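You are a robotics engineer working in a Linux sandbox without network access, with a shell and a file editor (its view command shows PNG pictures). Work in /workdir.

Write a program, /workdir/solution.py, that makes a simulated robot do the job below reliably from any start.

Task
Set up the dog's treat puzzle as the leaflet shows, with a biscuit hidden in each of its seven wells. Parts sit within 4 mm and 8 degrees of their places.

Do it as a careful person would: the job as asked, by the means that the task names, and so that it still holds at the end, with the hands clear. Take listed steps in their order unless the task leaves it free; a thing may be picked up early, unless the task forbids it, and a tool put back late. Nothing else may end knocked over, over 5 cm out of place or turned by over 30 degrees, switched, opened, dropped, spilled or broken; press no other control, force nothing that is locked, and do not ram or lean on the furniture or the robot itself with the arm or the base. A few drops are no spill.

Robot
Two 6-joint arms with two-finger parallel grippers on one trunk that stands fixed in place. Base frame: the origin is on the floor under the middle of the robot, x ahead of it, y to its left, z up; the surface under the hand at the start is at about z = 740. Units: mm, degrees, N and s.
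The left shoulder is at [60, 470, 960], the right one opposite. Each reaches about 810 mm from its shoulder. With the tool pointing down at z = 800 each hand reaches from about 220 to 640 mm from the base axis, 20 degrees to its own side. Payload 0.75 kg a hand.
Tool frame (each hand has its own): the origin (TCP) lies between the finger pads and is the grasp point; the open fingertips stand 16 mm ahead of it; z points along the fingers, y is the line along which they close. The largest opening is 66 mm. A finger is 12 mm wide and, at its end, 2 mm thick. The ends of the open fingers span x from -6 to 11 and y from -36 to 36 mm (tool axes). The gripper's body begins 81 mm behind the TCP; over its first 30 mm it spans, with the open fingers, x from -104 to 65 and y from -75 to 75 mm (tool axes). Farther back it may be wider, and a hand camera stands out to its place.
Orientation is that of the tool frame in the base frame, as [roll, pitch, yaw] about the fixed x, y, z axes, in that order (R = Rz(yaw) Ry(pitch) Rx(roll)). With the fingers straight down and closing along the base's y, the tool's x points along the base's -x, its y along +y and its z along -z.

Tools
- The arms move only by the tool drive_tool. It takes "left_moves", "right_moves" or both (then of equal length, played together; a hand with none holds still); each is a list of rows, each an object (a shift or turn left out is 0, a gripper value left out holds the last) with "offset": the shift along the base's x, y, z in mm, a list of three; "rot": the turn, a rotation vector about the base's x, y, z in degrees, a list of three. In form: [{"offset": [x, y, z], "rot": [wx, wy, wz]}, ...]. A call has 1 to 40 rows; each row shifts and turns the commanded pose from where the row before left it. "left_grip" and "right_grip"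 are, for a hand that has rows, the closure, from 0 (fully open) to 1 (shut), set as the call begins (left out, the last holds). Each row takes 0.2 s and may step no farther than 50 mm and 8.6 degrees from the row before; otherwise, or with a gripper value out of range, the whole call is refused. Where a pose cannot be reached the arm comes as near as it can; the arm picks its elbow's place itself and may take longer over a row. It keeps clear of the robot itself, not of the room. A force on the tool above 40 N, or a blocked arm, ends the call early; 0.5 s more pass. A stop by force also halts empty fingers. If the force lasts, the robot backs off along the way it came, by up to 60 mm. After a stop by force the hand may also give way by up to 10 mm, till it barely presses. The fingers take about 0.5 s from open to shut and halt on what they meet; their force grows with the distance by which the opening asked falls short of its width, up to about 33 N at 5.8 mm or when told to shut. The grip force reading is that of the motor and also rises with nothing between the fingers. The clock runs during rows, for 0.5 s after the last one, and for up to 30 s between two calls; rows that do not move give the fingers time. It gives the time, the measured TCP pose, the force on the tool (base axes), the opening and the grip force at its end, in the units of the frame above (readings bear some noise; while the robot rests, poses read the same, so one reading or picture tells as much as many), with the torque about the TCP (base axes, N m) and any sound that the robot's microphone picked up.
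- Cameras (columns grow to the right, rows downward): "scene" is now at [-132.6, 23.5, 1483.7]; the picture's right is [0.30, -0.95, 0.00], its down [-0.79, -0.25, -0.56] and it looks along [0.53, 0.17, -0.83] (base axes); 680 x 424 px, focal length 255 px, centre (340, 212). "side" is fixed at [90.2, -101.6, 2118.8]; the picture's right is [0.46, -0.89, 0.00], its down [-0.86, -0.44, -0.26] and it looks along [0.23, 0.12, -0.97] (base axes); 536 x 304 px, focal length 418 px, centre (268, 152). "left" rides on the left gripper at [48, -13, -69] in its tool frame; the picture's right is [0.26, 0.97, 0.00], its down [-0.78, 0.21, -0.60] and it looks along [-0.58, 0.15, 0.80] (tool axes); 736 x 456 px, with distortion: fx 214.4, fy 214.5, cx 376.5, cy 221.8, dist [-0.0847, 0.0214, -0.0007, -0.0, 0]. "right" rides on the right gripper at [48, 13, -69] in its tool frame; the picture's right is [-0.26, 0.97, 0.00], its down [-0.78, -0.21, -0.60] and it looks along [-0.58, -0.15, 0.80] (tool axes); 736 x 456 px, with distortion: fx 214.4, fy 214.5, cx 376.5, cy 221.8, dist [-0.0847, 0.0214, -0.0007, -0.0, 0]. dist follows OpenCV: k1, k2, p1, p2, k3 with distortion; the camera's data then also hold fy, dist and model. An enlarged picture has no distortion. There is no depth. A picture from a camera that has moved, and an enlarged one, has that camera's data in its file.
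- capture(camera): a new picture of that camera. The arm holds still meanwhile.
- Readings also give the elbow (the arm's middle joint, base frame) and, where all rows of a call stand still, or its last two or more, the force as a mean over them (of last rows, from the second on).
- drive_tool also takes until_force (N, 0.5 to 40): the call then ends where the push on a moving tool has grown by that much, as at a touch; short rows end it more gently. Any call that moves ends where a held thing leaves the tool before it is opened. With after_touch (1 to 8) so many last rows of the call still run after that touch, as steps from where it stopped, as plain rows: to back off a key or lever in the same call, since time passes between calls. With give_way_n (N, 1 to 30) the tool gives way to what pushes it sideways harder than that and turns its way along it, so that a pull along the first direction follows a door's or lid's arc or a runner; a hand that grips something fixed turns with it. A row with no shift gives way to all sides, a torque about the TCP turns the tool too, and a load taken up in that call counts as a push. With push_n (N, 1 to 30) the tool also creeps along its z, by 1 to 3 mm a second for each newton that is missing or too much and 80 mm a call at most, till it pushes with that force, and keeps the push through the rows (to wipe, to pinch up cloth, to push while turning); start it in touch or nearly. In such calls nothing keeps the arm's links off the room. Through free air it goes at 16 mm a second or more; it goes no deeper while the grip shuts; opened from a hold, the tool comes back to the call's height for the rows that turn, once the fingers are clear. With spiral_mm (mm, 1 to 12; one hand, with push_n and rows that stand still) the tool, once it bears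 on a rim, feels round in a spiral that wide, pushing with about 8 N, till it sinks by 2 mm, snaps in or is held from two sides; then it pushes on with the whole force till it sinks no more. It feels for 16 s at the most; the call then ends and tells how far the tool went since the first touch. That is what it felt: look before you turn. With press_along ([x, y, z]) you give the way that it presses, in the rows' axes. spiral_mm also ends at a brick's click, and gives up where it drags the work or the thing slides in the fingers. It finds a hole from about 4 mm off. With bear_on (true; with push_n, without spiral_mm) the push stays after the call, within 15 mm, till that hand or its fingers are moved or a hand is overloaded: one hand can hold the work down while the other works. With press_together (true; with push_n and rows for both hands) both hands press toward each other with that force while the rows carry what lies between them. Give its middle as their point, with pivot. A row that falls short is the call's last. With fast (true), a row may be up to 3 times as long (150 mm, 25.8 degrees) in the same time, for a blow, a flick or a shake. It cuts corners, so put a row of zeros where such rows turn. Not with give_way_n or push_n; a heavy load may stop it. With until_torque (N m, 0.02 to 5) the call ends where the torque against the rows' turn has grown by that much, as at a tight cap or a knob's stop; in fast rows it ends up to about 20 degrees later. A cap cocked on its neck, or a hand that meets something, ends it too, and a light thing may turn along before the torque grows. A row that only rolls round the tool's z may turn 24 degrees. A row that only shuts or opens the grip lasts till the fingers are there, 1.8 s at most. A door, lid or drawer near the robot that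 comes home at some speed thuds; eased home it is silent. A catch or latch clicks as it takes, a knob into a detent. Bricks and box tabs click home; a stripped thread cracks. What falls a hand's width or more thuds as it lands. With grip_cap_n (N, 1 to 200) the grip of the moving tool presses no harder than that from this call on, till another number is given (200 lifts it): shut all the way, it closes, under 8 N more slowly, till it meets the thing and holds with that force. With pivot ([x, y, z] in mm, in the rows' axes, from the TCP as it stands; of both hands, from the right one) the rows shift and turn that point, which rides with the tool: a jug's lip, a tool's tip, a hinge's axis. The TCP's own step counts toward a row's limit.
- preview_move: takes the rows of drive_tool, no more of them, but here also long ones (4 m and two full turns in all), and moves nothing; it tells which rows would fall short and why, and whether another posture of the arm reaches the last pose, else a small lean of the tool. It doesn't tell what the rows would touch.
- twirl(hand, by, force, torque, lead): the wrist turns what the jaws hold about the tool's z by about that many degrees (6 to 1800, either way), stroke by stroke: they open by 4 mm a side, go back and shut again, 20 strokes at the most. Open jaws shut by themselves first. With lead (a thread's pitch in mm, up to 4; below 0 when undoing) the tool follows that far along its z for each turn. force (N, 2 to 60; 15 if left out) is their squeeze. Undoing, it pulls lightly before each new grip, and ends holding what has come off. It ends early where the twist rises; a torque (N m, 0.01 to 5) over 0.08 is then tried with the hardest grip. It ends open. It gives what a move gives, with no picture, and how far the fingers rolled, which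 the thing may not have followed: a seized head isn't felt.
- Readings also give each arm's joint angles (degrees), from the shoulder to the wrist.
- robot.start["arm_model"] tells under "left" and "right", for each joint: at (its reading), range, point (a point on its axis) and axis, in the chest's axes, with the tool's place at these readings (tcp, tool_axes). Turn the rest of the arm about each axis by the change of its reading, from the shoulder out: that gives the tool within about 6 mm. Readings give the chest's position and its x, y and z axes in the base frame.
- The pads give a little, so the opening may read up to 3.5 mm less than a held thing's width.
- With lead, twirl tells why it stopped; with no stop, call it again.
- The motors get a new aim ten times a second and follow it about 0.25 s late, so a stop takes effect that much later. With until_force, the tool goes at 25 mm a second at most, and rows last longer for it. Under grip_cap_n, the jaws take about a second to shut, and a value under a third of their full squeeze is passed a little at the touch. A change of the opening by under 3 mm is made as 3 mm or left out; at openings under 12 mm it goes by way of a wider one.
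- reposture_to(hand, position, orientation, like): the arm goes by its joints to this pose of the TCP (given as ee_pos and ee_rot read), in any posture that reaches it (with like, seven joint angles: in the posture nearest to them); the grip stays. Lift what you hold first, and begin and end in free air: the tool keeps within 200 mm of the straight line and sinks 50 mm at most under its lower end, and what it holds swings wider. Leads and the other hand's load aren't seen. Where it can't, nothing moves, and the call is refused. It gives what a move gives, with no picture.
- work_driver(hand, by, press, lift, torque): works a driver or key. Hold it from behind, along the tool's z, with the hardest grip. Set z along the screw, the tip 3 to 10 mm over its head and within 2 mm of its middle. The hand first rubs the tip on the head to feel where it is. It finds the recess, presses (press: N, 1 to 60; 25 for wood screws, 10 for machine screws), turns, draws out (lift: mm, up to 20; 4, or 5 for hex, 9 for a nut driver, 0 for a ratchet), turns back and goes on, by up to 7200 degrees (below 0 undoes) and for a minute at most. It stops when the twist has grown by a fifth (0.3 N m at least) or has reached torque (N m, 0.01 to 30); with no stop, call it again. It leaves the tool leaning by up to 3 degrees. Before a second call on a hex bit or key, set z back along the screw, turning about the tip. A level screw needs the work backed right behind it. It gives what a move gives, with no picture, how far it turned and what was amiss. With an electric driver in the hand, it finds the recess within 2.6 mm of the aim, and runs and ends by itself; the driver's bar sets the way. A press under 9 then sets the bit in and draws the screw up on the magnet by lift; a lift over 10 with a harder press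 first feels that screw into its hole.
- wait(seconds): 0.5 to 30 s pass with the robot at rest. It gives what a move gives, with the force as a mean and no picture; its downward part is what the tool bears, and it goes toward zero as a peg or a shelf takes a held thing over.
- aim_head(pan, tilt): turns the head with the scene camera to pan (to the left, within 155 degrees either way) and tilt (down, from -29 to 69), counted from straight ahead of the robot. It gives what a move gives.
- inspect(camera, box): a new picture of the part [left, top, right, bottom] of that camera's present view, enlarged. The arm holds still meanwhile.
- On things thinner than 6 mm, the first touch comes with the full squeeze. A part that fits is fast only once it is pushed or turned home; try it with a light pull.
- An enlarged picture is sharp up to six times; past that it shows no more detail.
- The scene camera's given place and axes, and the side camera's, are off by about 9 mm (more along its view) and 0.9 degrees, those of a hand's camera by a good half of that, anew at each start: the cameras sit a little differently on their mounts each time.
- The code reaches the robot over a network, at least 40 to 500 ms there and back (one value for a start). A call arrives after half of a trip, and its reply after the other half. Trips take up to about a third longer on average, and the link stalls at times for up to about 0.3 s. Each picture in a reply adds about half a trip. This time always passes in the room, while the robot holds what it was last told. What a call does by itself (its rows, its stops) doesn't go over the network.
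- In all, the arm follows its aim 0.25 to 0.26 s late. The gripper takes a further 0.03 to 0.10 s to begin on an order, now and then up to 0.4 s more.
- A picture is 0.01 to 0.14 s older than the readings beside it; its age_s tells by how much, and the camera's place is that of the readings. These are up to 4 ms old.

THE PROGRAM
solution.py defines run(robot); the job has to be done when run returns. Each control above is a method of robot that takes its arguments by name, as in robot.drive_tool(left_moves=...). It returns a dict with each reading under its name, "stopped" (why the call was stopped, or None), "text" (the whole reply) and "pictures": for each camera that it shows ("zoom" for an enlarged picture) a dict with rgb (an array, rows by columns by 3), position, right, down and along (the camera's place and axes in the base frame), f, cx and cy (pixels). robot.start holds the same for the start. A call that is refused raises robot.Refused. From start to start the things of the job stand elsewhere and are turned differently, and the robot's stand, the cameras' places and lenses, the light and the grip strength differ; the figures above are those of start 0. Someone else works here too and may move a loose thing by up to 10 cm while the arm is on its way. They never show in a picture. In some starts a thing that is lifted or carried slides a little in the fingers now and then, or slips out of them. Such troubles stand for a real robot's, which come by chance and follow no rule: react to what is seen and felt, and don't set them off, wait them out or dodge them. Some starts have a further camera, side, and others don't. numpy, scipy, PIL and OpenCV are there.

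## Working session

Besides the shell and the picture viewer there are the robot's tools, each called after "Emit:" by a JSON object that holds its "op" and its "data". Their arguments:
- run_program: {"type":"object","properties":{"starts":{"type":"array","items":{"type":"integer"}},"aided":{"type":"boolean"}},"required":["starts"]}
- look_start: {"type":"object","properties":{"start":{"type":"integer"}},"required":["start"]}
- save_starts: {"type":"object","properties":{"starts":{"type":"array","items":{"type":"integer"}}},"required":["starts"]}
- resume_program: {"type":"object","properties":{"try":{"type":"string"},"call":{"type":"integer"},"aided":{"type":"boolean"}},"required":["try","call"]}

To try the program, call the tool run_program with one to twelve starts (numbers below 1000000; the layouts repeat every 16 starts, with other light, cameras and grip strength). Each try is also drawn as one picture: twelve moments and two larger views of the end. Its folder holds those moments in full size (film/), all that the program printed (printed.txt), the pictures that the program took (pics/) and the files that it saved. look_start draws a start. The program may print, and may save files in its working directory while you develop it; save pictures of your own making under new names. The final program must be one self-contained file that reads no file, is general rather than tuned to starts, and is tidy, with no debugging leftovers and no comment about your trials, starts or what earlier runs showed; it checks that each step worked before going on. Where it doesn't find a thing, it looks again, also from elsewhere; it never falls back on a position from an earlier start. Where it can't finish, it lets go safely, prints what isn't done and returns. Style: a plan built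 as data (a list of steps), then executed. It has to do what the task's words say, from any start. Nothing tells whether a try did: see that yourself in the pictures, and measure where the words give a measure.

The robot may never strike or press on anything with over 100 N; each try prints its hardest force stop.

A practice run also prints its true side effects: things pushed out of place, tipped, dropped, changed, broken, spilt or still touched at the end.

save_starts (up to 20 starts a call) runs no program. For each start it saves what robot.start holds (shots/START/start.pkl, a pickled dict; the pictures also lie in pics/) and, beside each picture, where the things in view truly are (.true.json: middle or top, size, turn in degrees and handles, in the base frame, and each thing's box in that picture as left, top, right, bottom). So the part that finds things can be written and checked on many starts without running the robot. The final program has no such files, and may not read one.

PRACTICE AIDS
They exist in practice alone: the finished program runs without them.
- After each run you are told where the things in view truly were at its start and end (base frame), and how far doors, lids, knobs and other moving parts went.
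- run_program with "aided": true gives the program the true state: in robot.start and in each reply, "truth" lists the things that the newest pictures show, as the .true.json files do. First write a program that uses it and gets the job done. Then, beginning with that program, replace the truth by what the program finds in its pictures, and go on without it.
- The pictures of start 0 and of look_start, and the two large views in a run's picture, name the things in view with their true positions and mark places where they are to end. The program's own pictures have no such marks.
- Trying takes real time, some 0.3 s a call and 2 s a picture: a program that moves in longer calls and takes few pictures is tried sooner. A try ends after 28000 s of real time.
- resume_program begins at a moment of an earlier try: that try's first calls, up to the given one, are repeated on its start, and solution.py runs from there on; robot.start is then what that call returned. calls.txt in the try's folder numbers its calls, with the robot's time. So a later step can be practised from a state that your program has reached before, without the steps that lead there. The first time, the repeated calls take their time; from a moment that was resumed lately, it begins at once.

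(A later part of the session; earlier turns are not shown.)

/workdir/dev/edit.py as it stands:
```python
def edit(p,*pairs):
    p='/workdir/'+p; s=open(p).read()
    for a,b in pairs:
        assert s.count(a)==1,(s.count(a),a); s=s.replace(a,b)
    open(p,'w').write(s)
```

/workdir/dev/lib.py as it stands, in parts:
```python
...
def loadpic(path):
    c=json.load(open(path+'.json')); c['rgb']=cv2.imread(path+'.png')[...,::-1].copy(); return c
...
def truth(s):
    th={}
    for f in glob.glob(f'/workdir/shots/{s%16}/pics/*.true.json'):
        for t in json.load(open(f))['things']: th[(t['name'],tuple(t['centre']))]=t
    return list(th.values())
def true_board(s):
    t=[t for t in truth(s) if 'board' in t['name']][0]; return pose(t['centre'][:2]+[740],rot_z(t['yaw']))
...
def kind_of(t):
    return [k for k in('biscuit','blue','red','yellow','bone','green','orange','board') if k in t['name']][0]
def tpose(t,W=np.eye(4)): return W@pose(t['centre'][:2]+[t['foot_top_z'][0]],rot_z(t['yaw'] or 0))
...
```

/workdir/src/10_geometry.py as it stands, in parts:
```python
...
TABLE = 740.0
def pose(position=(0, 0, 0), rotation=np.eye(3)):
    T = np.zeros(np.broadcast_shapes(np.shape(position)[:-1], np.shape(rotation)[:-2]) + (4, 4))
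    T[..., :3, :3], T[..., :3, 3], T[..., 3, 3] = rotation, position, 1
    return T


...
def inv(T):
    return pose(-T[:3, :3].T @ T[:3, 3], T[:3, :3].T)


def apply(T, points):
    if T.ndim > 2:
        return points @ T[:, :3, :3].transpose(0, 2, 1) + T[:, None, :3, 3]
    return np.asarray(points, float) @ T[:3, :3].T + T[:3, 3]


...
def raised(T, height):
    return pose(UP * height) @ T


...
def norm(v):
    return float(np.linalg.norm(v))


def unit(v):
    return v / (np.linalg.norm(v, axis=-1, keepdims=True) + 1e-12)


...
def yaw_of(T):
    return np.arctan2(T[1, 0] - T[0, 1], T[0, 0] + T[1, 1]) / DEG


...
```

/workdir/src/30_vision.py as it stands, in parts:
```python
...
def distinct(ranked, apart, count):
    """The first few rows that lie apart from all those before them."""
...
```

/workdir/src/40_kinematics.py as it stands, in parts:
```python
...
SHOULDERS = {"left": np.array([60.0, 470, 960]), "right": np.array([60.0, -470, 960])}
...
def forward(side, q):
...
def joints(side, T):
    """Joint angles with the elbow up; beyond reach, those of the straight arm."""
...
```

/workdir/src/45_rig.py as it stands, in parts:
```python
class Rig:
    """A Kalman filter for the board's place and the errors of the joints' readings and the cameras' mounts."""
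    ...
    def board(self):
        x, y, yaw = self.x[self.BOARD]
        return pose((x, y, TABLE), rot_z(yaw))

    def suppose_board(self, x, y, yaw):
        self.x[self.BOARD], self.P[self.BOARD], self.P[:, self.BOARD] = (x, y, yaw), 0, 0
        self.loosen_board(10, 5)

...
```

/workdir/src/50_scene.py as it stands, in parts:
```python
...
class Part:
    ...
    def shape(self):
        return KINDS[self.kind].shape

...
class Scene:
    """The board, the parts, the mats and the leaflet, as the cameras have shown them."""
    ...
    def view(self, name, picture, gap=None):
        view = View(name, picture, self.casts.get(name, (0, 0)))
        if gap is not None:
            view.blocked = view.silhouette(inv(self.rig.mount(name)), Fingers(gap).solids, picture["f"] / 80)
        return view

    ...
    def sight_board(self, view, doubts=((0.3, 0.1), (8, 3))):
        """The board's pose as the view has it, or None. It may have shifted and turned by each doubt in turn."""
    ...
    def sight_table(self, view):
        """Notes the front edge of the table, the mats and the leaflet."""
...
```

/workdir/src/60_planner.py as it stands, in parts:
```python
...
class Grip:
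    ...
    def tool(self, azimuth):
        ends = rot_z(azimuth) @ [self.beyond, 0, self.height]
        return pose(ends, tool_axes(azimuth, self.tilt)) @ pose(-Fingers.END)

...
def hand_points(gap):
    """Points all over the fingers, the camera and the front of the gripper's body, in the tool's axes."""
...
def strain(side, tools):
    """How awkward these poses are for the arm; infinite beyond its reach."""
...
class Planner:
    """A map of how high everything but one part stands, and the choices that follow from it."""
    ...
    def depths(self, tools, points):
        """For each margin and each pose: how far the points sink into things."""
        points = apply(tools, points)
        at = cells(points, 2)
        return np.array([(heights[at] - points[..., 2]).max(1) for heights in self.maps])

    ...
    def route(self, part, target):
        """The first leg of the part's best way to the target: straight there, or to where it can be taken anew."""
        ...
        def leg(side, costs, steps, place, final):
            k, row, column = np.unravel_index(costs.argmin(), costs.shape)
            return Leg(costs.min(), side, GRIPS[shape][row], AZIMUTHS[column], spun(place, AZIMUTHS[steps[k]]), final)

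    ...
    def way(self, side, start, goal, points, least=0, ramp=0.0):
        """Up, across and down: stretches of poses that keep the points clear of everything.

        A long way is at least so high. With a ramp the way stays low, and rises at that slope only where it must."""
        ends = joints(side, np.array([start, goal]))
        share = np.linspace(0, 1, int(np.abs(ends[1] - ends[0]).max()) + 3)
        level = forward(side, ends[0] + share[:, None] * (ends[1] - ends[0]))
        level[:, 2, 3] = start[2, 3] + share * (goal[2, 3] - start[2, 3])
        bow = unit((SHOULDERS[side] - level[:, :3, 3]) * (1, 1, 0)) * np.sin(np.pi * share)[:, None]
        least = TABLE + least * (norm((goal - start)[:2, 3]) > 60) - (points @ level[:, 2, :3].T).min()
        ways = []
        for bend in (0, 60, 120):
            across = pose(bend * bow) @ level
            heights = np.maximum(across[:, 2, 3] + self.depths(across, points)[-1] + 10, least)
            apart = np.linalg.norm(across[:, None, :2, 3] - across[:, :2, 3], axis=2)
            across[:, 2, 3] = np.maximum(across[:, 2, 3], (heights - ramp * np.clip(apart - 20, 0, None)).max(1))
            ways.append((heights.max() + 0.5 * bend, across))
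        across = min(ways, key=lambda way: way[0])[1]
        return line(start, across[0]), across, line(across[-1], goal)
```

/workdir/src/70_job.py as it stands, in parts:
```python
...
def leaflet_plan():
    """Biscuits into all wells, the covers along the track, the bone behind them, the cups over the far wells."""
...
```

```bash
cd /workdir && cat src/70_job.py
```

```text
# ---------------------------------------------------------------- the job


@dataclass
class Step:
    action: str     # the name of the Job's method that does it
    kind: str
    place: tuple    # on the board

    def __str__(self):
        return f"{self.action} the {KINDS[self.kind].title} to {self.place} on the board"

    @property
    def seat(self):
        return pose((*self.place, Board.WELL_FLOOR if self.kind == "biscuit" else Board.DECK))

    def holds(self, part):
        """Whether the part is in this step's seat, if only cocked."""
        if part.kind != self.kind or part.seat is None:
            return False
        return part.shape is COVER or norm(part.seat[:2, 3] - self.place) < 20

    def met_by(self, part):
        return self.holds(part) and lean_of(part.seat) < 1 and (self.action == "put" or part.seat[0, 3] < self.place[0] + 1.2)


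def leaflet_plan():
    """Biscuits into all wells, the covers along the track, the bone behind them, the cups over the far wells."""
    steps = [Step("put", "biscuit", well) for well in sorted(Board.TRACK_WELLS + Board.RING_WELLS)]
    for colour, x in (("blue", -81.0), ("red", -27.8), ("yellow", 25.2)):
        steps += [Step("put", colour, Board.ENTRY), Step("slide", colour, (x, Board.TRACK_Y))]
    steps.append(Step("put", "bone", Board.ENTRY))
    return steps + [Step("put", colour, well) for colour, well in zip(("green", "orange", "orange", "green"), Board.RING_WELLS)]


# For each shape: the height of its seat's rim, and what share of its play a mm or a degree takes in the board's axes.
SOCKETS = {BISCUIT: (Board.DECK, (0.5, 0.5, 0.2, 0.15, 0.15, 0.03)),
           CUP: (Board.RING, (0.6, 0.6, 0.2, 0.17, 0.17, 0.03)),
           COVER: (Board.WALL, (0.5, 0.9, 0.2, 0.25, 0.25, 0.5)),
           BONE: (Board.WALL, (0.55, 0.9, 0.2, 0.25, 0.25, 0.5))}
COCKED = [(lean, 0) for lean in (30, 50, 70, 88)]     # the ways in which a biscuit can lean in its well


def in_track(x):
    return pose(np.stack(np.broadcast_arrays(x, Board.TRACK_Y, Board.DECK), -1))


@dataclass
class Load:
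    """A part in a hand."""

    arm: Arm
    part: Part
    grip: Grip
    held: np.ndarray    # the part's pose in the tool's axes
    origin: tuple       # the tool's pose when it took the part, and how high the part's bottom was

    @property
    def gripped(self):
        return -5.5 < self.arm.gap - self.grip.width < 6

    @property
    def carried(self):
        self.part.pose = self.arm.tool @ self.held
        return self.part


class Job:
    PARKS = {side: pose((260, 520 * sign, 1020), tool_axes(0, 0)) for side, sign in (("left", 1), ("right", -1))}

    def __init__(self, robot, plan):
        self.robot, self.plan, self.rig = robot, plan, Rig(robot.start)
        self.scene = Scene(self.rig)
        self.arms = {side: Arm(robot, self.rig, side) for side in SHOULDERS}
        self.out = None     # the arm that is not parked
        self.uncalibrated = list(self.arms.values())
        self.load = None
        self.setbacks = (Setback, robot.Refused, ValueError, cv2.error)     # the last two: a picture that nothing fits

    @property
    def undone(self):
        return [step for step in self.plan if not any(step.met_by(part) for part in self.scene.parts)]

    # -- looking from the head

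    def wide_view(self, pan=0, tilt=50):
        self.park()
        self.robot.aim_head(pan=pan, tilt=tilt)
        return self.scene.view("scene", self.robot.capture(camera="scene")["pictures"]["scene"])

    def zoom(self, wide, low, high):
        """An enlarged view of that part of the table, within the head's wide view."""
        corners = wide.pixels(inv(self.rig.camera(wide)), slab(low[0], high[0], low[1], high[1], TABLE + 20))
        half = np.minimum((np.ptp(corners, axis=0) / wide.size).max(), 1) * wide.size / 2
        middle = np.clip((corners.min(0) + corners.max(0)) / 2, half, wide.size - half)
        reply = self.robot.inspect(camera="scene", box=np.r_[middle - half, middle + half].astype(int).tolist())
        return self.scene.view("scene", reply["pictures"]["zoom"])

    def find_board(self):
        """Gives an enlarged view of it."""
        known = [self.rig.x[Rig.BOARD].copy()] if "scene" in self.scene.casts else []
        for direction in ((0, 50), (25, 55), (-25, 55), (0, 38)):
            wide = self.wide_view(*direction)
            for place in known + list(self.scene.spot_board(wide)):
                view = self.zoom(wide, place[:2] - 190, place[:2] + 190)
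                self.rig.suppose_board(*place)
                if self.scene.sight_board(view) is not None:
                    return view
        raise GivingUp("the board was not found")

    def survey(self, columns=3, rows=1, pan=0):
        """Finds the loose parts anew, tile by tile."""
        wide = self.wide_view(pan)
        self.scene.sight_table(wide)
        xs, ys = np.linspace(self.scene.front, self.scene.front + 520, rows + 1), np.linspace(-690, 690, columns + 1)
        found = []
        for low, high in zip(itertools.product(xs[:-1], ys[:-1]), itertools.product(xs[1:], ys[1:])):
            found += self.scene.find(self.zoom(wide, low, high), np.subtract(low, 30), np.add(high, 30))
        self.scene.parts = self.scene.placed
        self.scene.add(found)

    def check_wells(self, view):
        """A biscuit may have fallen into a well unseen; it counts as cocked till a hand has looked."""
        for step in self.undone:
            if step.kind == "biscuit" and not any(map(step.holds, self.scene.parts)):
                mouth = apply(self.rig.board, circle(*step.place, Board.DECK - 1, 7)[:, :3])[None]
                if self.scene.onto(view, mouth, view.coloured(KINDS[step.kind].tints))[1].mean() > 0.6:
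                    self.scene.parts.append(Part(step.kind, None, seat=step.seat @ pose(rotation=rot_y(30))))
        self.scene.follow_board()

    def review(self):
        """Looks whether what shows of the puzzle still sits in its place; what does not is loose again."""
        view = self.find_board()
        for part in [part for part in self.scene.placed if part.shape is not BISCUIT]:
            seen = self.scene.track(view, part.kind, part.pose, spread((0.5, 0.5, 2), (2, 2, 0.5)), self.scene.without(part))
            if seen.score < 0.25 or norm(seen.centre - part.centre) > 4:
                part.seat = None

    # -- looking from a hand

    def look(self, arm):
        if self.load is not None:
            self.load.part.pose = arm.tool @ self.load.held
        view = self.scene.view(arm.side, self.robot.capture(camera=arm.side)["pictures"][arm.side], arm.gap)
        view.given = arm.read @ self.rig.mounts[arm.side]
        return view

    def board_in(self, view):
        board = self.scene.sight_board(view)
        if board is None:
            raise Setback("the board is not where it was")
        return board

    def calibrate(self, arm):
        """Learns the errors of an arm's readings from views of the board."""
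        to_board = self.rig.board[:2, 3] - SHOULDERS[arm.side][:2]
        radial, sightings = np.arctan2(to_board[1], to_board[0]) / DEG, 0
        for turn, tilt, reach in ((0, 0, 550), (50, 0, 565), (-50, 0, 565), (0, 28, 640)):
            place = SHOULDERS[arm.side][:2] + unit(to_board) * min(reach, norm(to_board) - 30)
            self.travel(arm, pose((*place, TABLE + 125), tool_axes(radial + turn, tilt)), FULL_GAP)
            view = self.look(arm)
            self.scene.sight_fingers(view, arm.gap)
            sightings += self.scene.sight_board(view) is not None
        if sightings < 2:
            raise Setback("the board is not where it was")

    def refind(self, view, part):
        """Looks for the part where it was and then farther round; its neighbours are noted anew too."""
        centre = part.centre[:2]
        for reach in (60, 150):
            if self.scene.update(self.scene.find(view, centre - reach, centre + reach), part):
                return
        self.scene.parts.remove(part)
        raise Setback(f"the {part} is not where it was")

    def confirm(self, view, part):
        """Takes a last look at a part between the open fingers. Tells whether it lies as it was thought to."""
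        cov = spread((1, 1, 3 if part.shape.period else 0.01), (4, 4, 1.5))
        seen, *crosswise = (self.scene.track(view, part.kind, spun(part.pose, turn), cov, self.scene.without(part))
                            for turn in ((0, 90) if part.shape is COVER else (0,)))
        if seen.score < 0.38 or any(other.score > seen.score for other in crosswise):
            return False
        part.pose = self.scene.grounded(view, seen)
        return True

    def sight_load(self, view, doubt):
        """Notes how the part sits in the hand; it may have slid there."""
        load, seen = self.load, None
        if not load.gripped:
            raise Setback(f"the {load.part} has left the hand")
        for lean, shift in ((1.5, doubt), (7, 3), (14, 7)):
            if seen is None or seen.score < 0.76:
                cov = spread((lean, lean, lean + doubt if load.part.shape.period else 0.01), shift, pose(inv(load.held)[:3, 3]))
                other = self.scene.track(view, load.part.kind, load.part.pose, cov)
                seen = other if seen is None or other.score > seen.score + 0.12 else seen
        if seen.score > 0.35:
            load.held, load.part.pose = inv(load.arm.tool) @ seen.pose, seen.pose
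        return seen.score > 0.35

    def sight_seat(self, view, board, part, seat):
        """Notes whether the part lies flat in this seat, and where it is seen if it does not."""
        others, turn, along = self.scene.without(part), 2 if part.shape.period else 0.01, 3 if part.shape is COVER else 1.5
        flat = self.scene.track(view, part.kind, board @ seat, spread((0.3, 0.3, turn), (along, 1, 2.5)), others)
        free = self.scene.track(view, part.kind, board @ seat, spread((6, 6, turn), (along + 2, 3, 3)), others)
        best = flat if flat.score > free.score - 0.12 else free
        lying, found = inv(board) @ flat.pose, inv(board) @ best.pose
        under_lips = part.shape is COVER and found[0, 3] < Board.LIP_END + 24
        seated = (best.score > (0.6 if part.shape is BISCUIT else 0.4)
                  and (np.abs(found - seat)[:3, 3] < (2.5 * along, 4, 4.8)).all()
                  and part.shape.half_width * np.sin(lean_of(found) * DEG) < (4.5 if under_lips else 2.3))
        part.seat = pose((*lying[:2, 3], seat[2, 3]), rot_z(yaw_of(lying))) if seated else None
        if part.shape is BISCUIT and not seated:
            best = self.scene.examine_tumbled(view, part.kind, (board @ seat)[:3, 3], others, COCKED, 2.5)
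            if best.score > 0.42 and best.bottom < TABLE + Board.DECK - 8 and norm((best.centre - (board @ seat)[:3, 3])[:2]) < 6:
                part.seat = inv(board) @ best.pose
        if seated or best.score > 0.42:
            part.pose = board @ part.seat if seated else best.pose

    def sight_if_seated(self, view, part):
        """A part that was taken for loose may sit in a seat of its kind already."""
        x, y = apply(inv(self.rig.board), part.centre)[:2]
        seats = [step.seat for step in self.undone if step.kind == part.kind]
        for seat in [in_track(np.clip(x, -82, 82))] if part.shape is COVER else seats:
            if norm(seat[:2, 3] - (x, y)) < 13:
                self.sight_seat(view, self.board_in(view), part, seat)
        return part.seat is not None

    # -- moving

    def note_failure(self):
        """The next attempt will shun the hand's present pose."""
        if self.out is not None:
            self.scene.failures.append(self.out.tool)

    def park(self):
        if self.out is not None:
            self.travel(self.out, self.PARKS[self.out.side])
        self.out = None

    def travel(self, arm, goal, gap=None):
        """An empty hand goes high. A load is carried low, so that it never has far to fall."""
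        if self.out is not arm:
            self.park()
        self.out, points = arm, hand_points(round(max(arm.gap, gap or 0)))
        if self.load is None:
            arm.follow(*Planner(self.scene).way(arm.side, arm.tool, goal, points, least=70), step=40, gap=gap)
        else:
            part = self.load.carried
            points = np.vstack([points, apply(self.load.held, distinct(part.shape.points, 6, 99))])
            arm.follow(*Planner(self.scene, part).way(arm.side, arm.tool, goal, points, ramp=1.2), step=28)

    def poise(self, part, points, gap):
        """The arm and the poses, all turned alike, that best bring the fingers' ends to these points by the part."""
        planner, choices = Planner(self.scene, part), []
        for (side, arm), tilt in itertools.product(self.arms.items(), TILTS):
            tools = pose(np.array(points)[:, None], tool_axes(AZIMUTHS, tilt)) @ pose(-Fingers.END)
            costs = np.max([planner.costs(side, at, gap) for at in tools], 0) + (tilt / 25) ** 2 + 2 * (arm is not self.out)
            choices.append((costs.min(), arm, tools[:, costs.argmin()]))
        cost, arm, tools = min(choices, key=lambda choice: choice[0])
        if cost > SAFE_COST:
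            raise Setback(f"the {part} is out of reach")
        return arm, tools

    def look_down_on(self, part):
        arm, (tool,) = self.poise(part, [part.centre + 45 * UP], 45)
        self.travel(arm, tool, 45)
        return self.look(arm)

    # -- taking a part and leaving it

    @staticmethod
    def above(part, tool, height):
        """The tool's pose raised till the fingers' ends are so high over the part."""
        return raised(tool, part.peak[2] + height - apply(tool, Fingers.END)[2])

    def tip_flat(self, part, seat):
        """Tips a biscuit that is cocked in its well, with a stroke of the shut fingers against its raised half."""
        view = self.look_down_on(part)
        board = self.board_in(view)
        self.sight_seat(view, board, part, seat)
        if part.seat is None or lean_of(part.seat) < 1:
            return
        face = part.pose[:3, 2] * np.sign(part.pose[2, 2])
        end = apply(board, (*seat[:2, 3], Board.DECK + 1)) - 8 * unit(face * (1, 1, 0))
        arm, (start, end) = self.poise(part, [end + 22 * face + 3 * UP, end], 4)
        self.travel(arm, self.above(part, start, 9), 4)
        arm.settle(self.above(part, start, 6), 1.5)
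        arm.move(start)
        arm.move(end, step=3, free=False)
        arm.lift(35)
        self.note_failure()

    def take(self, part, leg, target):
        """Grips the part. Gives the leg that it is held for, or None if that has to be planned anew."""
        if leg.safe:
            hover = self.above(part, part.pose @ leg.grip.tool(leg.azimuth), max(55 - part.shape.height, 21))
            self.travel(self.arms[leg.side], hover, leg.grip.wide)
        view, arm = self.look(self.out) if leg.safe else self.look_down_on(part), self.out
        if self.sight_if_seated(view, part):
            return None
        self.refind(view, part)
        if self.sight_if_seated(view, part):
            return None
        leg = Planner(self.scene, part).route(part, target)
        if not leg.safe:
            raise Setback(f"the {part} is out of reach")
        if leg.side != arm.side:
            return None
        grip, hold = leg.grip, leg.grip.tool(leg.azimuth)
        self.travel(arm, self.above(part, part.pose @ hold, 9), grip.wide)
        if not self.confirm(self.look(arm), part):
            return self.note_failure()
        arm.settle(self.above(part, part.pose @ hold, 6), 3)
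        arm.move(part.pose @ hold)
        arm.settle(part.pose @ hold, 1.8, tries=3)
        arm.set_gap(0, grip_cap_n=grip.force)
        self.load = Load(arm, part, grip, inv(hold), (arm.tool, part.bottom))
        if not self.load.gripped:
            self.load = None
            arm.set_gap(grip.wide)
            return self.note_failure()
        return leg

    def let_go(self):
        load, part = self.load, self.load.carried
        self.load = None
        load.arm.set_gap(load.grip.loose)
        load.arm.follow(line(load.arm.tool, self.above(part, load.arm.tool, 25)), step=12)

    def set_down(self, tool, floor):
        """Leaves the load with the tool about at this pose, as low as the part's bottom asks."""
        load, arm = self.load, self.load.arm

        def over(height):
            return raised(tool, floor + height - Part(load.part.kind, tool @ load.held).bottom)

        self.travel(arm, over(18))
        self.sight_load(self.look(arm), 2.0)
        arm.move(over(5))
        arm.move(over(-0.5), free=False)
        self.let_go()

    def fit(self, seat):
        """Lowers the load into its seat, again if it lands on the rim. Tells whether it went in."""
        load, arm, shape, board = self.load, self.load.arm, self.load.part.shape, self.rig.board
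        (rim, shares), dipped = SOCKETS[shape], False

        def at(height):
            return raised(board @ seat, height - seat[2, 3]) @ inv(load.held)

        self.travel(arm, arm.swung(at(rim), Board.LIP + 12 - rim))
        for attempt in range(10):
            view = self.look(arm)
            board = self.board_in(view)
            if not self.sight_load(view, 1.0 if attempt else 2.5):
                return False
            now = inv(board) @ load.part.pose
            depth = max(seat[2, 3], TABLE + Board.DECK - apply(at(0), hand_points(round(arm.gap)))[:, 2].min())
            highest_edge = now[2, 3] + shape.half_width * np.sin(lean_of(now) * DEG)
            if highest_edge < max(rim - 2, depth + 2.5) and norm((now - seat)[:2, 3] * shares[:2]) < 2.2:
                return True
            if depth > rim + 1 or not np.isfinite(strain(arm.side, at(rim))):
                return False
            # The last stretch is made by the shoulder alone, which is the surest joint; a miss along its swing counts little.
            entering = at(rim - 1.5)
            along_swing = np.eye(6)
            along_swing[:, 2] += np.eye(6)[2] - difference(arm.swung(entering, 1) @ load.held, entering @ load.held)
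            care = np.diag(shares) @ np.kron(np.eye(2), board[:3, :3].T) @ along_swing
            hover = arm.swung(entering, 9.5 if shape.period else 7)
            if dipped and (now[2, 3] > rim - 1.5 or lean_of(now) > 4):
                arm.move(arm.swung(arm.tool, rim + 5 - now[2, 3]), load.held, care)
                dipped = False
            if not dipped:
                far = arm.miss(hover, load.held, care) > 3.5
                arm.settle(hover, 1.0, load.held, care)
                if far:
                    continue
            arm.move(arm.swung(entering, depth - 0.5 - (rim - 1.5)), load.held, care, step=4, free=False)
            dipped = True
        return False

    # -- the steps

    def put(self, step):
        """Brings a part of the step's kind one leg nearer to its seat."""
        for part in filter(step.holds, self.scene.parts):
            return self.tip_flat(part, step.seat)
        for search in ((3, 1, 0), (5, 2, 0), (4, 2, 15), (4, 2, -15), None):
            parts = [part for part in self.scene.loose if part.kind == step.kind]
            if parts:
                break
            if search is None:
                raise GivingUp(f"no loose {KINDS[step.kind].title} was found")
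            self.survey(*search)
            self.scene.fallen.add(step.kind)
        target = self.rig.board @ raised(step.seat, 11 if step.kind == "biscuit" else 0)
        leg, part = min(((Planner(self.scene, part).route(part, target), part) for part in parts),
                        key=lambda pair: (not self.scene.on_board(pair[1].centre), pair[0].cost))
        leg = self.take(part, leg, target)
        if leg is None:
            return
        arm, seat = self.load.arm, spun(step.seat, yaw_of(inv(target) @ leg.target))
        if not leg.final:
            self.set_down(leg.target @ inv(self.load.held), Part(part.kind, leg.target).bottom)
        elif self.fit(seat):
            self.let_go()
            view = self.look(arm)
            self.sight_seat(view, self.board_in(view), part, seat)
        else:
            self.note_failure()
            self.set_down(*self.load.origin)

    def slide(self, step):
        """Pushes the cover's knob along the track with the inside of one finger, looking between the strokes."""
        part = next(part for part in self.scene.placed if part.kind == step.kind)
        gap, planner, choices = 30, Planner(self.scene, part), []
        stops = np.linspace(part.seat[0, 3], step.place[0], 9)
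        for side, tilt, azimuth in itertools.product(SHOULDERS, TILTS, range(50, 131, 10)):
            hold = Grip(tilt, 15 + 0.06 * abs(tilt), 20, 0).tool(azimuth)
            costs = np.maximum.accumulate(planner.costs(side, self.rig.board @ in_track(stops) @ hold, gap))
            costs += (tilt / 25) ** 2 + ((azimuth - 90) / 35) ** 2 + np.r_[np.inf, np.linspace(9, 3, 7), 0]
            choices.append((costs.min() + 0.3 * (self.arms[side] is not self.out), side, hold, azimuth, stops[costs.argmin()]))
        cost, side, hold, azimuth, stop = min(choices, key=lambda choice: choice[0])
        if not np.isfinite(cost):
            raise GivingUp("the track is out of reach")
        arm, touching = self.arms[side], pose((10 - gap / 2) * rot_z(azimuth - 90)[:, 0]) @ hold
        self.travel(arm, self.rig.board @ raised(in_track(stops[0]), 24) @ hold, gap)
        board = self.board_in(self.look(arm))
        arm.settle(board @ raised(in_track(stops[0]), 17) @ hold, 2.2)
        arm.move(board @ in_track(stops[0]) @ hold)
        x, extra = stops[0], 0.0
        while x > stop + 1 and extra < 6:
            goal = max(x - (20 if x > Board.LIP_END + 12 else 60), stop + 3 * (x > stop + 15))
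            arm.move(board @ in_track(goal - extra) @ touching, free=False)
            view = self.look(arm)
            board = self.board_in(view)
            pushed = (inv(board) @ arm.tool @ inv(touching))[0, 3]
            self.sight_seat(view, board, part, spun(in_track(min(pushed, x)), yaw_of(part.seat)))
            if part.seat is None:
                break
            x, extra = part.seat[0, 3], extra + 1.5 * (part.seat[0, 3] > x - 1)
        arm.move(board @ in_track(x) @ hold)
        arm.lift(35)

    # -- the whole

    def prepare(self):
        for side, arm in self.arms.items():
            self.scene.sight_fingers(self.scene.view(side, self.robot.start["pictures"][side]), arm.gap)
            arm.reposture(self.PARKS[side])

    def clear_hands(self):
        """Puts back what is held and takes the hand away."""
        arm, load = self.out, self.load
        if load is not None:
            self.scene.fallen.add(load.part.kind)
            with suppress(*self.setbacks):
                if load.gripped:
                    self.set_down(*load.origin)
            self.load = None
        if arm is not None:
            with suppress(Setback):
                arm.set_gap(min(arm.gap + 7, FULL_GAP))
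            with suppress(Setback):
                arm.lift(max(TABLE + 110 - arm.tool[2, 3], 5))
                arm.set_gap(FULL_GAP)
                self.park()
            arm.reposture(self.PARKS[arm.side])
            self.out = None

    def take_stock(self):
        self.clear_hands()
        self.check_wells(self.find_board())
        self.survey()
        while self.uncalibrated:
            self.calibrate(self.uncalibrated[0])
            self.uncalibrated.pop(0)

    def work(self, attempts_per_step=14):
        """Does the first step that is not done, again and again. After a setback everything is looked at anew."""
        attempts, in_doubt, reviewed = Counter(), True, False
        while self.undone or not reviewed or self.out is not None:
            task = str(self.undone[0]) if self.undone else "finish"
            attempts[task] += 1
            if attempts[task] == 1:
                self.scene.failures.clear()
            if attempts[task] > attempts_per_step:
                raise GivingUp(f"no way was found to {task}")
            try:
                if in_doubt:
                    self.take_stock()
                    in_doubt = False
                if self.undone:
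                    getattr(self, self.undone[0].action)(self.undone[0])
                elif not reviewed:
                    self.review()
                    reviewed = True
                else:
                    self.park()
            except self.setbacks as setback:
                print(f"Setback: {setback}")
                self.note_failure()
                in_doubt = True


def run(robot):
    job = Job(robot, leaflet_plan())
    try:
        job.prepare()
        job.work()
    except (GivingUp, *job.setbacks) as trouble:
        print(f"Stopped: {trouble}. Not done:", "; ".join(map(str, job.undone)) or "the last check")
        with suppress(*job.setbacks):
            job.clear_hands()
```

```bash
cd /workdir && cat dev/lib.py | head -40; cat build.sh; cd dev && cd .. && python3 dev/t162.py 2>&1 | head -4; ls shots
```

```text
import glob,pickle,json,sys,os,time
for _f in sorted(glob.glob('/workdir/src/*.py')): exec(compile(open(_f).read(),_f,'exec'))
np.set_printoptions(precision=2,suppress=True,linewidth=170)
def loadpic(path):
    c=json.load(open(path+'.json')); c['rgb']=cv2.imread(path+'.png')[...,::-1].copy(); return c
def overlay(tr,T,im=None,col=(0,0,255)):
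    im=tr.view.rgb[...,::-1].copy() if im is None else im
    for u in tr.edges(T)[1]: cv2.circle(im,tuple(np.round(u).astype(int)),1,col,-1)
    return im
def montage(ims,cols=2,size=(736,456),out='pics/m1.png'):
    ims=[cv2.resize(i,size,interpolation=cv2.INTER_AREA) for i in ims]; ims+=[ims[0]*0]*(-len(ims)%cols)
    cv2.imwrite('/workdir/'+out,np.vstack([np.hstack(ims[k:k+cols]) for k in range(0,len(ims),cols)]))
def truth(s):
    th={}
    for f in glob.glob(f'/workdir/shots/{s%16}/pics/*.true.json'):
        for t in json.load(open(f))['things']: th[(t['name'],tuple(t['centre']))]=t
    return list(th.values())
def true_board(s):
    t=[t for t in truth(s) if 'board' in t['name']][0]; return pose(t['centre'][:2]+[740],rot_z(t['yaw']))
def load_rig(s,st):
    rig=Rig(st); rig.x,rig.P,rig.mounts,rig.tints=pickle.load(open('/workdir/dev/rigs.pkl','rb'))[s]; return rig
def kind_of(t):
    return [k for k in('biscuit','blue','red','yellow','bone','green','orange','board') if k in t['name']][0]
def tpose(t,W=np.eye(4)): return W@pose(t['centre'][:2]+[t['foot_top_z'][0]],rot_z(t['yaw'] or 0))
def crop_fit(sc,v,p,size=300,m=1.9,gamma=.8,extra=()):
    T=inv(sc.rig.camera(v))@p.pose; c=v.pixels(T,UP*p.shape.height/2); w=m*p.shape.radius*v.lens['f']/T[2,3]; k=size/2/w
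    im=cv2.warpAffine(v.rgb[...,::-1].copy(),np.array([[k,0,size/2-k*c[0]],[0,k,size/2-k*c[1]]]),(size,size),flags=cv2.INTER_CUBIC); im=(255*(im/255.)**gamma).astype(np.uint8)
    for u in sc.tracker(v,p.kind,p.pose,[]).edges(T)[1]: cv2.circle(im,tuple(np.round((u-c)*k+size/2).astype(int)),1,(0,0,255),-1)
    cv2.putText(im,f'{p.kind} {p.score:.2f} t{lean_of(p.pose):.0f}',(4,16),0,.5,(255,0,0),2); return im
#!/bin/bash
# build.sh final | build.sh dev [PICK] [RESUME]
cd /workdir
cat src/*.py > solution.py
if [ "$1" != final ]; then printf '\nPICK = %s\nRESUME = %s\n' "${2:-None}" "${3:-None}" >> solution.py; cat ${EXTRA:-} dev/hook.py >> solution.py; fi
python3 -c "import ast;ast.parse(open('/workdir/solution.py').read())"
leaflet [[666.0, 195.0, 740.0], [672.0, -257.0, 740.0], [796.0, 197.0, 1020.0], [802.0, -255.0, 1020.0], [866.0, 198.0, 1020.0], [872.0, -254.0, 1020.0], [866.0, 198.0, 740.0], [872.0, -254.0, 740.0]]
3.926616482491195 left 40 320 True [487.44 -90.54 767.  ]
[[711, 241, 740], [711, 241, 777], [711, 241, 815], [711, 241, 842], [679, 208, 850], [647, 178, 818], [618, 149, 768], [592, 119, 764], [569, 87, 782], [550, 52, 826], [533, 14, 827], [516, -26, 827], [497, -69, 827], [487, -91, 824], [487, -91, 810], [487, -91, 796]]
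45 29 az 340 cost inf strain inf depths [152. 163. 179.] q [-21.  73.  29.   1.  33.  -2.] lowest 766.0
0
1
10
11
12
121
13
138
14
15
162
2
3
4
5
6
7
8
9
```

```bash
cd /workdir && cat > dev/way2.py <<'E'
from lib import *
def way2(self, side, start, goal, points, least=0, ramp=0.0, bows=((0,1),(60,1),(120,1),(60,.5),(120,.5))):
    ends = joints(side, np.array([start, goal]))
    share = np.linspace(0, 1, int(np.abs(ends[1] - ends[0]).max()) + 3)
    level = forward(side, ends[0] + share[:, None] * (ends[1] - ends[0]))
    level[:, 2, 3] = start[2, 3] + share * (goal[2, 3] - start[2, 3])
    back = unit((SHOULDERS[side] - level[:, :3, 3]) * (1, 1, 0))
    least = TABLE + least * (norm((goal - start)[:2, 3]) > 60) - (points @ level[:, 2, :3].T).min()
    ways = []
    for bend,p in bows:
        across = pose(bend * back*(4*share*(1-share))[:,None]**p) @ level
        heights = np.maximum(across[:, 2, 3] + self.depths(across, points)[-1] + 10, least)
        apart = np.linalg.norm(across[:, None, :2, 3] - across[:, :2, 3], axis=2)
        across[:, 2, 3] = np.maximum(across[:, 2, 3], (heights - ramp * np.clip(apart - 20, 0, None)).max(1))
        ways.append((heights.max() + 0.5 * bend, across,(bend,p)))
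    return ways
if __name__=='__main__':
  for s in map(int,sys.argv[1:]):
    st=pickle.load(open(f'shots/{s}/start.pkl','rb'))
    rig=Rig(st); sc=Scene(rig); B=true_board(s); rig.suppose_board(B[0,3],B[1,3],yaw_of(B))
    run=glob.glob(f'runs/03[78]_start{144+s}')[0]; f=sorted(glob.glob(run+'/pics/*_scene.png'))
    sc.sight_board(sc.view('scene',loadpic(sorted(glob.glob(run+'/pics/*_zoom.png'))[0][:-4])))
    sc.sight_table(sc.view('scene',loadpic(f[2][:-4])))
    rig.suppose_board(B[0,3],B[1,3],yaw_of(B))
    sc.parts=[Part(kind_of(t),tpose(t)) for t in truth(s) if 'mat' not in t['name'] and kind_of(t)!='board']
    print('layout',s,'leaflet',sc.leaflet[:2,:2].round().tolist() if len(sc.leaflet) else None,'front',round(sc.front))
    cases=[]
    for step in leaflet_plan():
        if step.action=='slide': p.pose=rig.board@step.seat; continue
        k=step.kind; T=rig.board@raised(step.seat,11*(k=='biscuit'))
        for n in range(4):
            c=[(Planner(sc,p).route(p,T),p) for p in sc.loose if p.kind==k]; leg,p=min(c,key=lambda c:c[0].cost)
            hold=leg.grip.tool(leg.azimuth); pts=np.vstack([hand_points(leg.grip.width),apply(inv(hold),distinct(p.shape.points,6,99))])
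            goal=raised(leg.target,(TABLE+50-leg.target[2,3]) if leg.final else 18)@hold; P=Planner(sc,p)
            cases.append((s,k,leg.side,p.pose@hold,goal,pts,hold,P.maps))
            p.pose=leg.target
            if leg.final: p.seat=step.seat; p.pose=rig.board@p.seat; break
    pickle.dump(cases,open(f'/tmp/way{s}.pkl','wb'))
E
(python3 dev/way2.py 0 1 2 3 4 5 6 7 > /tmp/a.txt 2>&1 & python3 dev/way2.py 8 9 10 11 12 13 14 15 > /tmp/b.txt 2>&1; wait); cat /tmp/a.txt /tmp/b.txt
```

```text
layout 0 leaflet [[701.0, 241.0], [669.0, -207.0]] front 248
layout 1 leaflet [[694.0, 183.0], [628.0, -257.0]] front 244
layout 2 leaflet [[666.0, 197.0], [666.0, -247.0]] front 244
layout 3 leaflet [[670.0, 195.0], [674.0, -251.0]] front 242
layout 4 leaflet [[829.0, 117.0], [745.0, -315.0]] front 350
layout 5 leaflet [[731.0, 329.0], [749.0, -119.0]] front 296
layout 6 leaflet [[675.0, 243.0], [641.0, -211.0]] front 248
layout 7 leaflet [[684.0, 189.0], [694.0, -251.0]] front 250
layout 8 leaflet [[646.0, 189.0], [718.0, -255.0]] front 252
layout 9 leaflet [[663.0, 193.0], [681.0, -247.0]] front 248
layout 10 leaflet [[736.0, 205.0], [630.0, -229.0]] front 248
layout 11 leaflet [[669.0, 293.0], [649.0, -153.0]] front 244
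layout 12 leaflet [[715.0, 237.0], [735.0, -209.0]] front 296
layout 13 leaflet [[663.0, 187.0], [689.0, -257.0]] front 244
layout 14 leaflet [[697.0, 197.0], [655.0, -251.0]] front 250
layout 15 leaflet [[687.0, 143.0], [669.0, -301.0]] front 244
```

```bash
cd /workdir && cat > dev/way3.py <<'E'
from way2 import *
P=Planner.__new__(Planner)
N=0;ch=0;H=[]
for s in range(16):
  for (s,k,side,a,b,pts,hold,maps) in pickle.load(open(f'/tmp/way{s}.pkl','rb')):
    P.maps=maps; ws=way2(P,side,a,b,pts,ramp=1.2)
    old=min(ws[:3],key=lambda w:w[0]); new=min(ws,key=lambda w:w[0])
    i=np.linspace(0,len(old[1])-1,11).astype(int); h=lambda w:((w@inv(hold))[:,2,3]-TABLE)
    N+=1; H.append((h(old[1]).max(),h(new[1]).max()))
    if h(old[1]).max()>100 or old[2]!=new[2]:
        ok=np.isfinite(strain(side,new[1])).all()
        print(s,k,(a@inv(hold))[:2,3].round(),'>',(b@inv(hold))[:2,3].round(),old[2],h(old[1])[i].round().astype(int),new[2],h(new[1])[i].round().astype(int),ok)
print(N,np.percentile(H,[50,75,90,100],axis=0).T)
E
python3 dev/way3.py
```

```text
2 orange [ 702. -342.] > [490. -26.] (0, 1) [95 90 93 88 54 24 29 38 49 49 50] (60, 0.5) [38 34 15 15 22 24 41 49 50 50 50] True
2 green [711. 240.] > [490. -90.] (60, 1) [108 114  81  42  23  40  73  87  87  87  87] (60, 0.5) [50 71 56 19 23 40 74 87 87 87 84] True
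10 biscuit [ 704. -335.] > [ 497. -104.] (60, 1) [15 15 15 17 22 24 30 33 49 49 50] (60, 0.5) [15 15 15 19 22 24 30 33 42 49 50] True
287 [[ 52.91  68.13  70.12 114.09]
 [ 52.91  68.13  70.1   94.38]]
```

```bash
cd /workdir && python3 - <<'E'
import sys; sys.path.insert(0,'dev')
from edit import edit
edit('src/60_planner.py',
("With a ramp the way stays low, and rises at that slope only where it must.","With a ramp the way stays low: it swerves early, and climbs at that slope if it must."),
("* np.sin(np.pi * share)[:, None]\n","* np.sin(np.pi * share)[:, None] ** (0.5 if ramp else 1)\n"))
E
./build.sh final; diff solution.py old/solution_v7.py; awk '{ if (length($0)>m) m=length($0) } END {print m}' solution.py old/solution_v7.py; awk '{ if (length($0)>m) m=length($0) } END {print m}' old/solution_v7.py; python3 dev/t162.py | sed -n 3p
mkdir -p old/src_v8 && cp src/* old/src_v8/ && cp solution.py old/solution_v8.py
```

```text
1329c1329
<         A long way is at least so high. With a ramp the way stays low: it swerves early, and climbs at that slope if it must."""
---
>         A long way is at least so high. With a ramp the way stays low, and rises at that slope only where it must."""
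1334c1334
<         bow = unit((SHOULDERS[side] - level[:, :3, 3]) * (1, 1, 0)) * np.sin(np.pi * share)[:, None] ** (0.5 if ramp else 1)
---
>         bow = unit((SHOULDERS[side] - level[:, :3, 3]) * (1, 1, 0)) * np.sin(np.pi * share)[:, None]
130
130
[[711, 241, 740], [711, 241, 755], [711, 241, 769], [711, 241, 781], [665, 214, 807], [638, 183, 790], [614, 151, 755], [591, 119, 764], [569, 87, 782], [548, 54, 827], [527, 20, 827], [507, -17, 827], [488, -58, 827], [487, -91, 823], [487, -91, 809], [487, -91, 796]]
```

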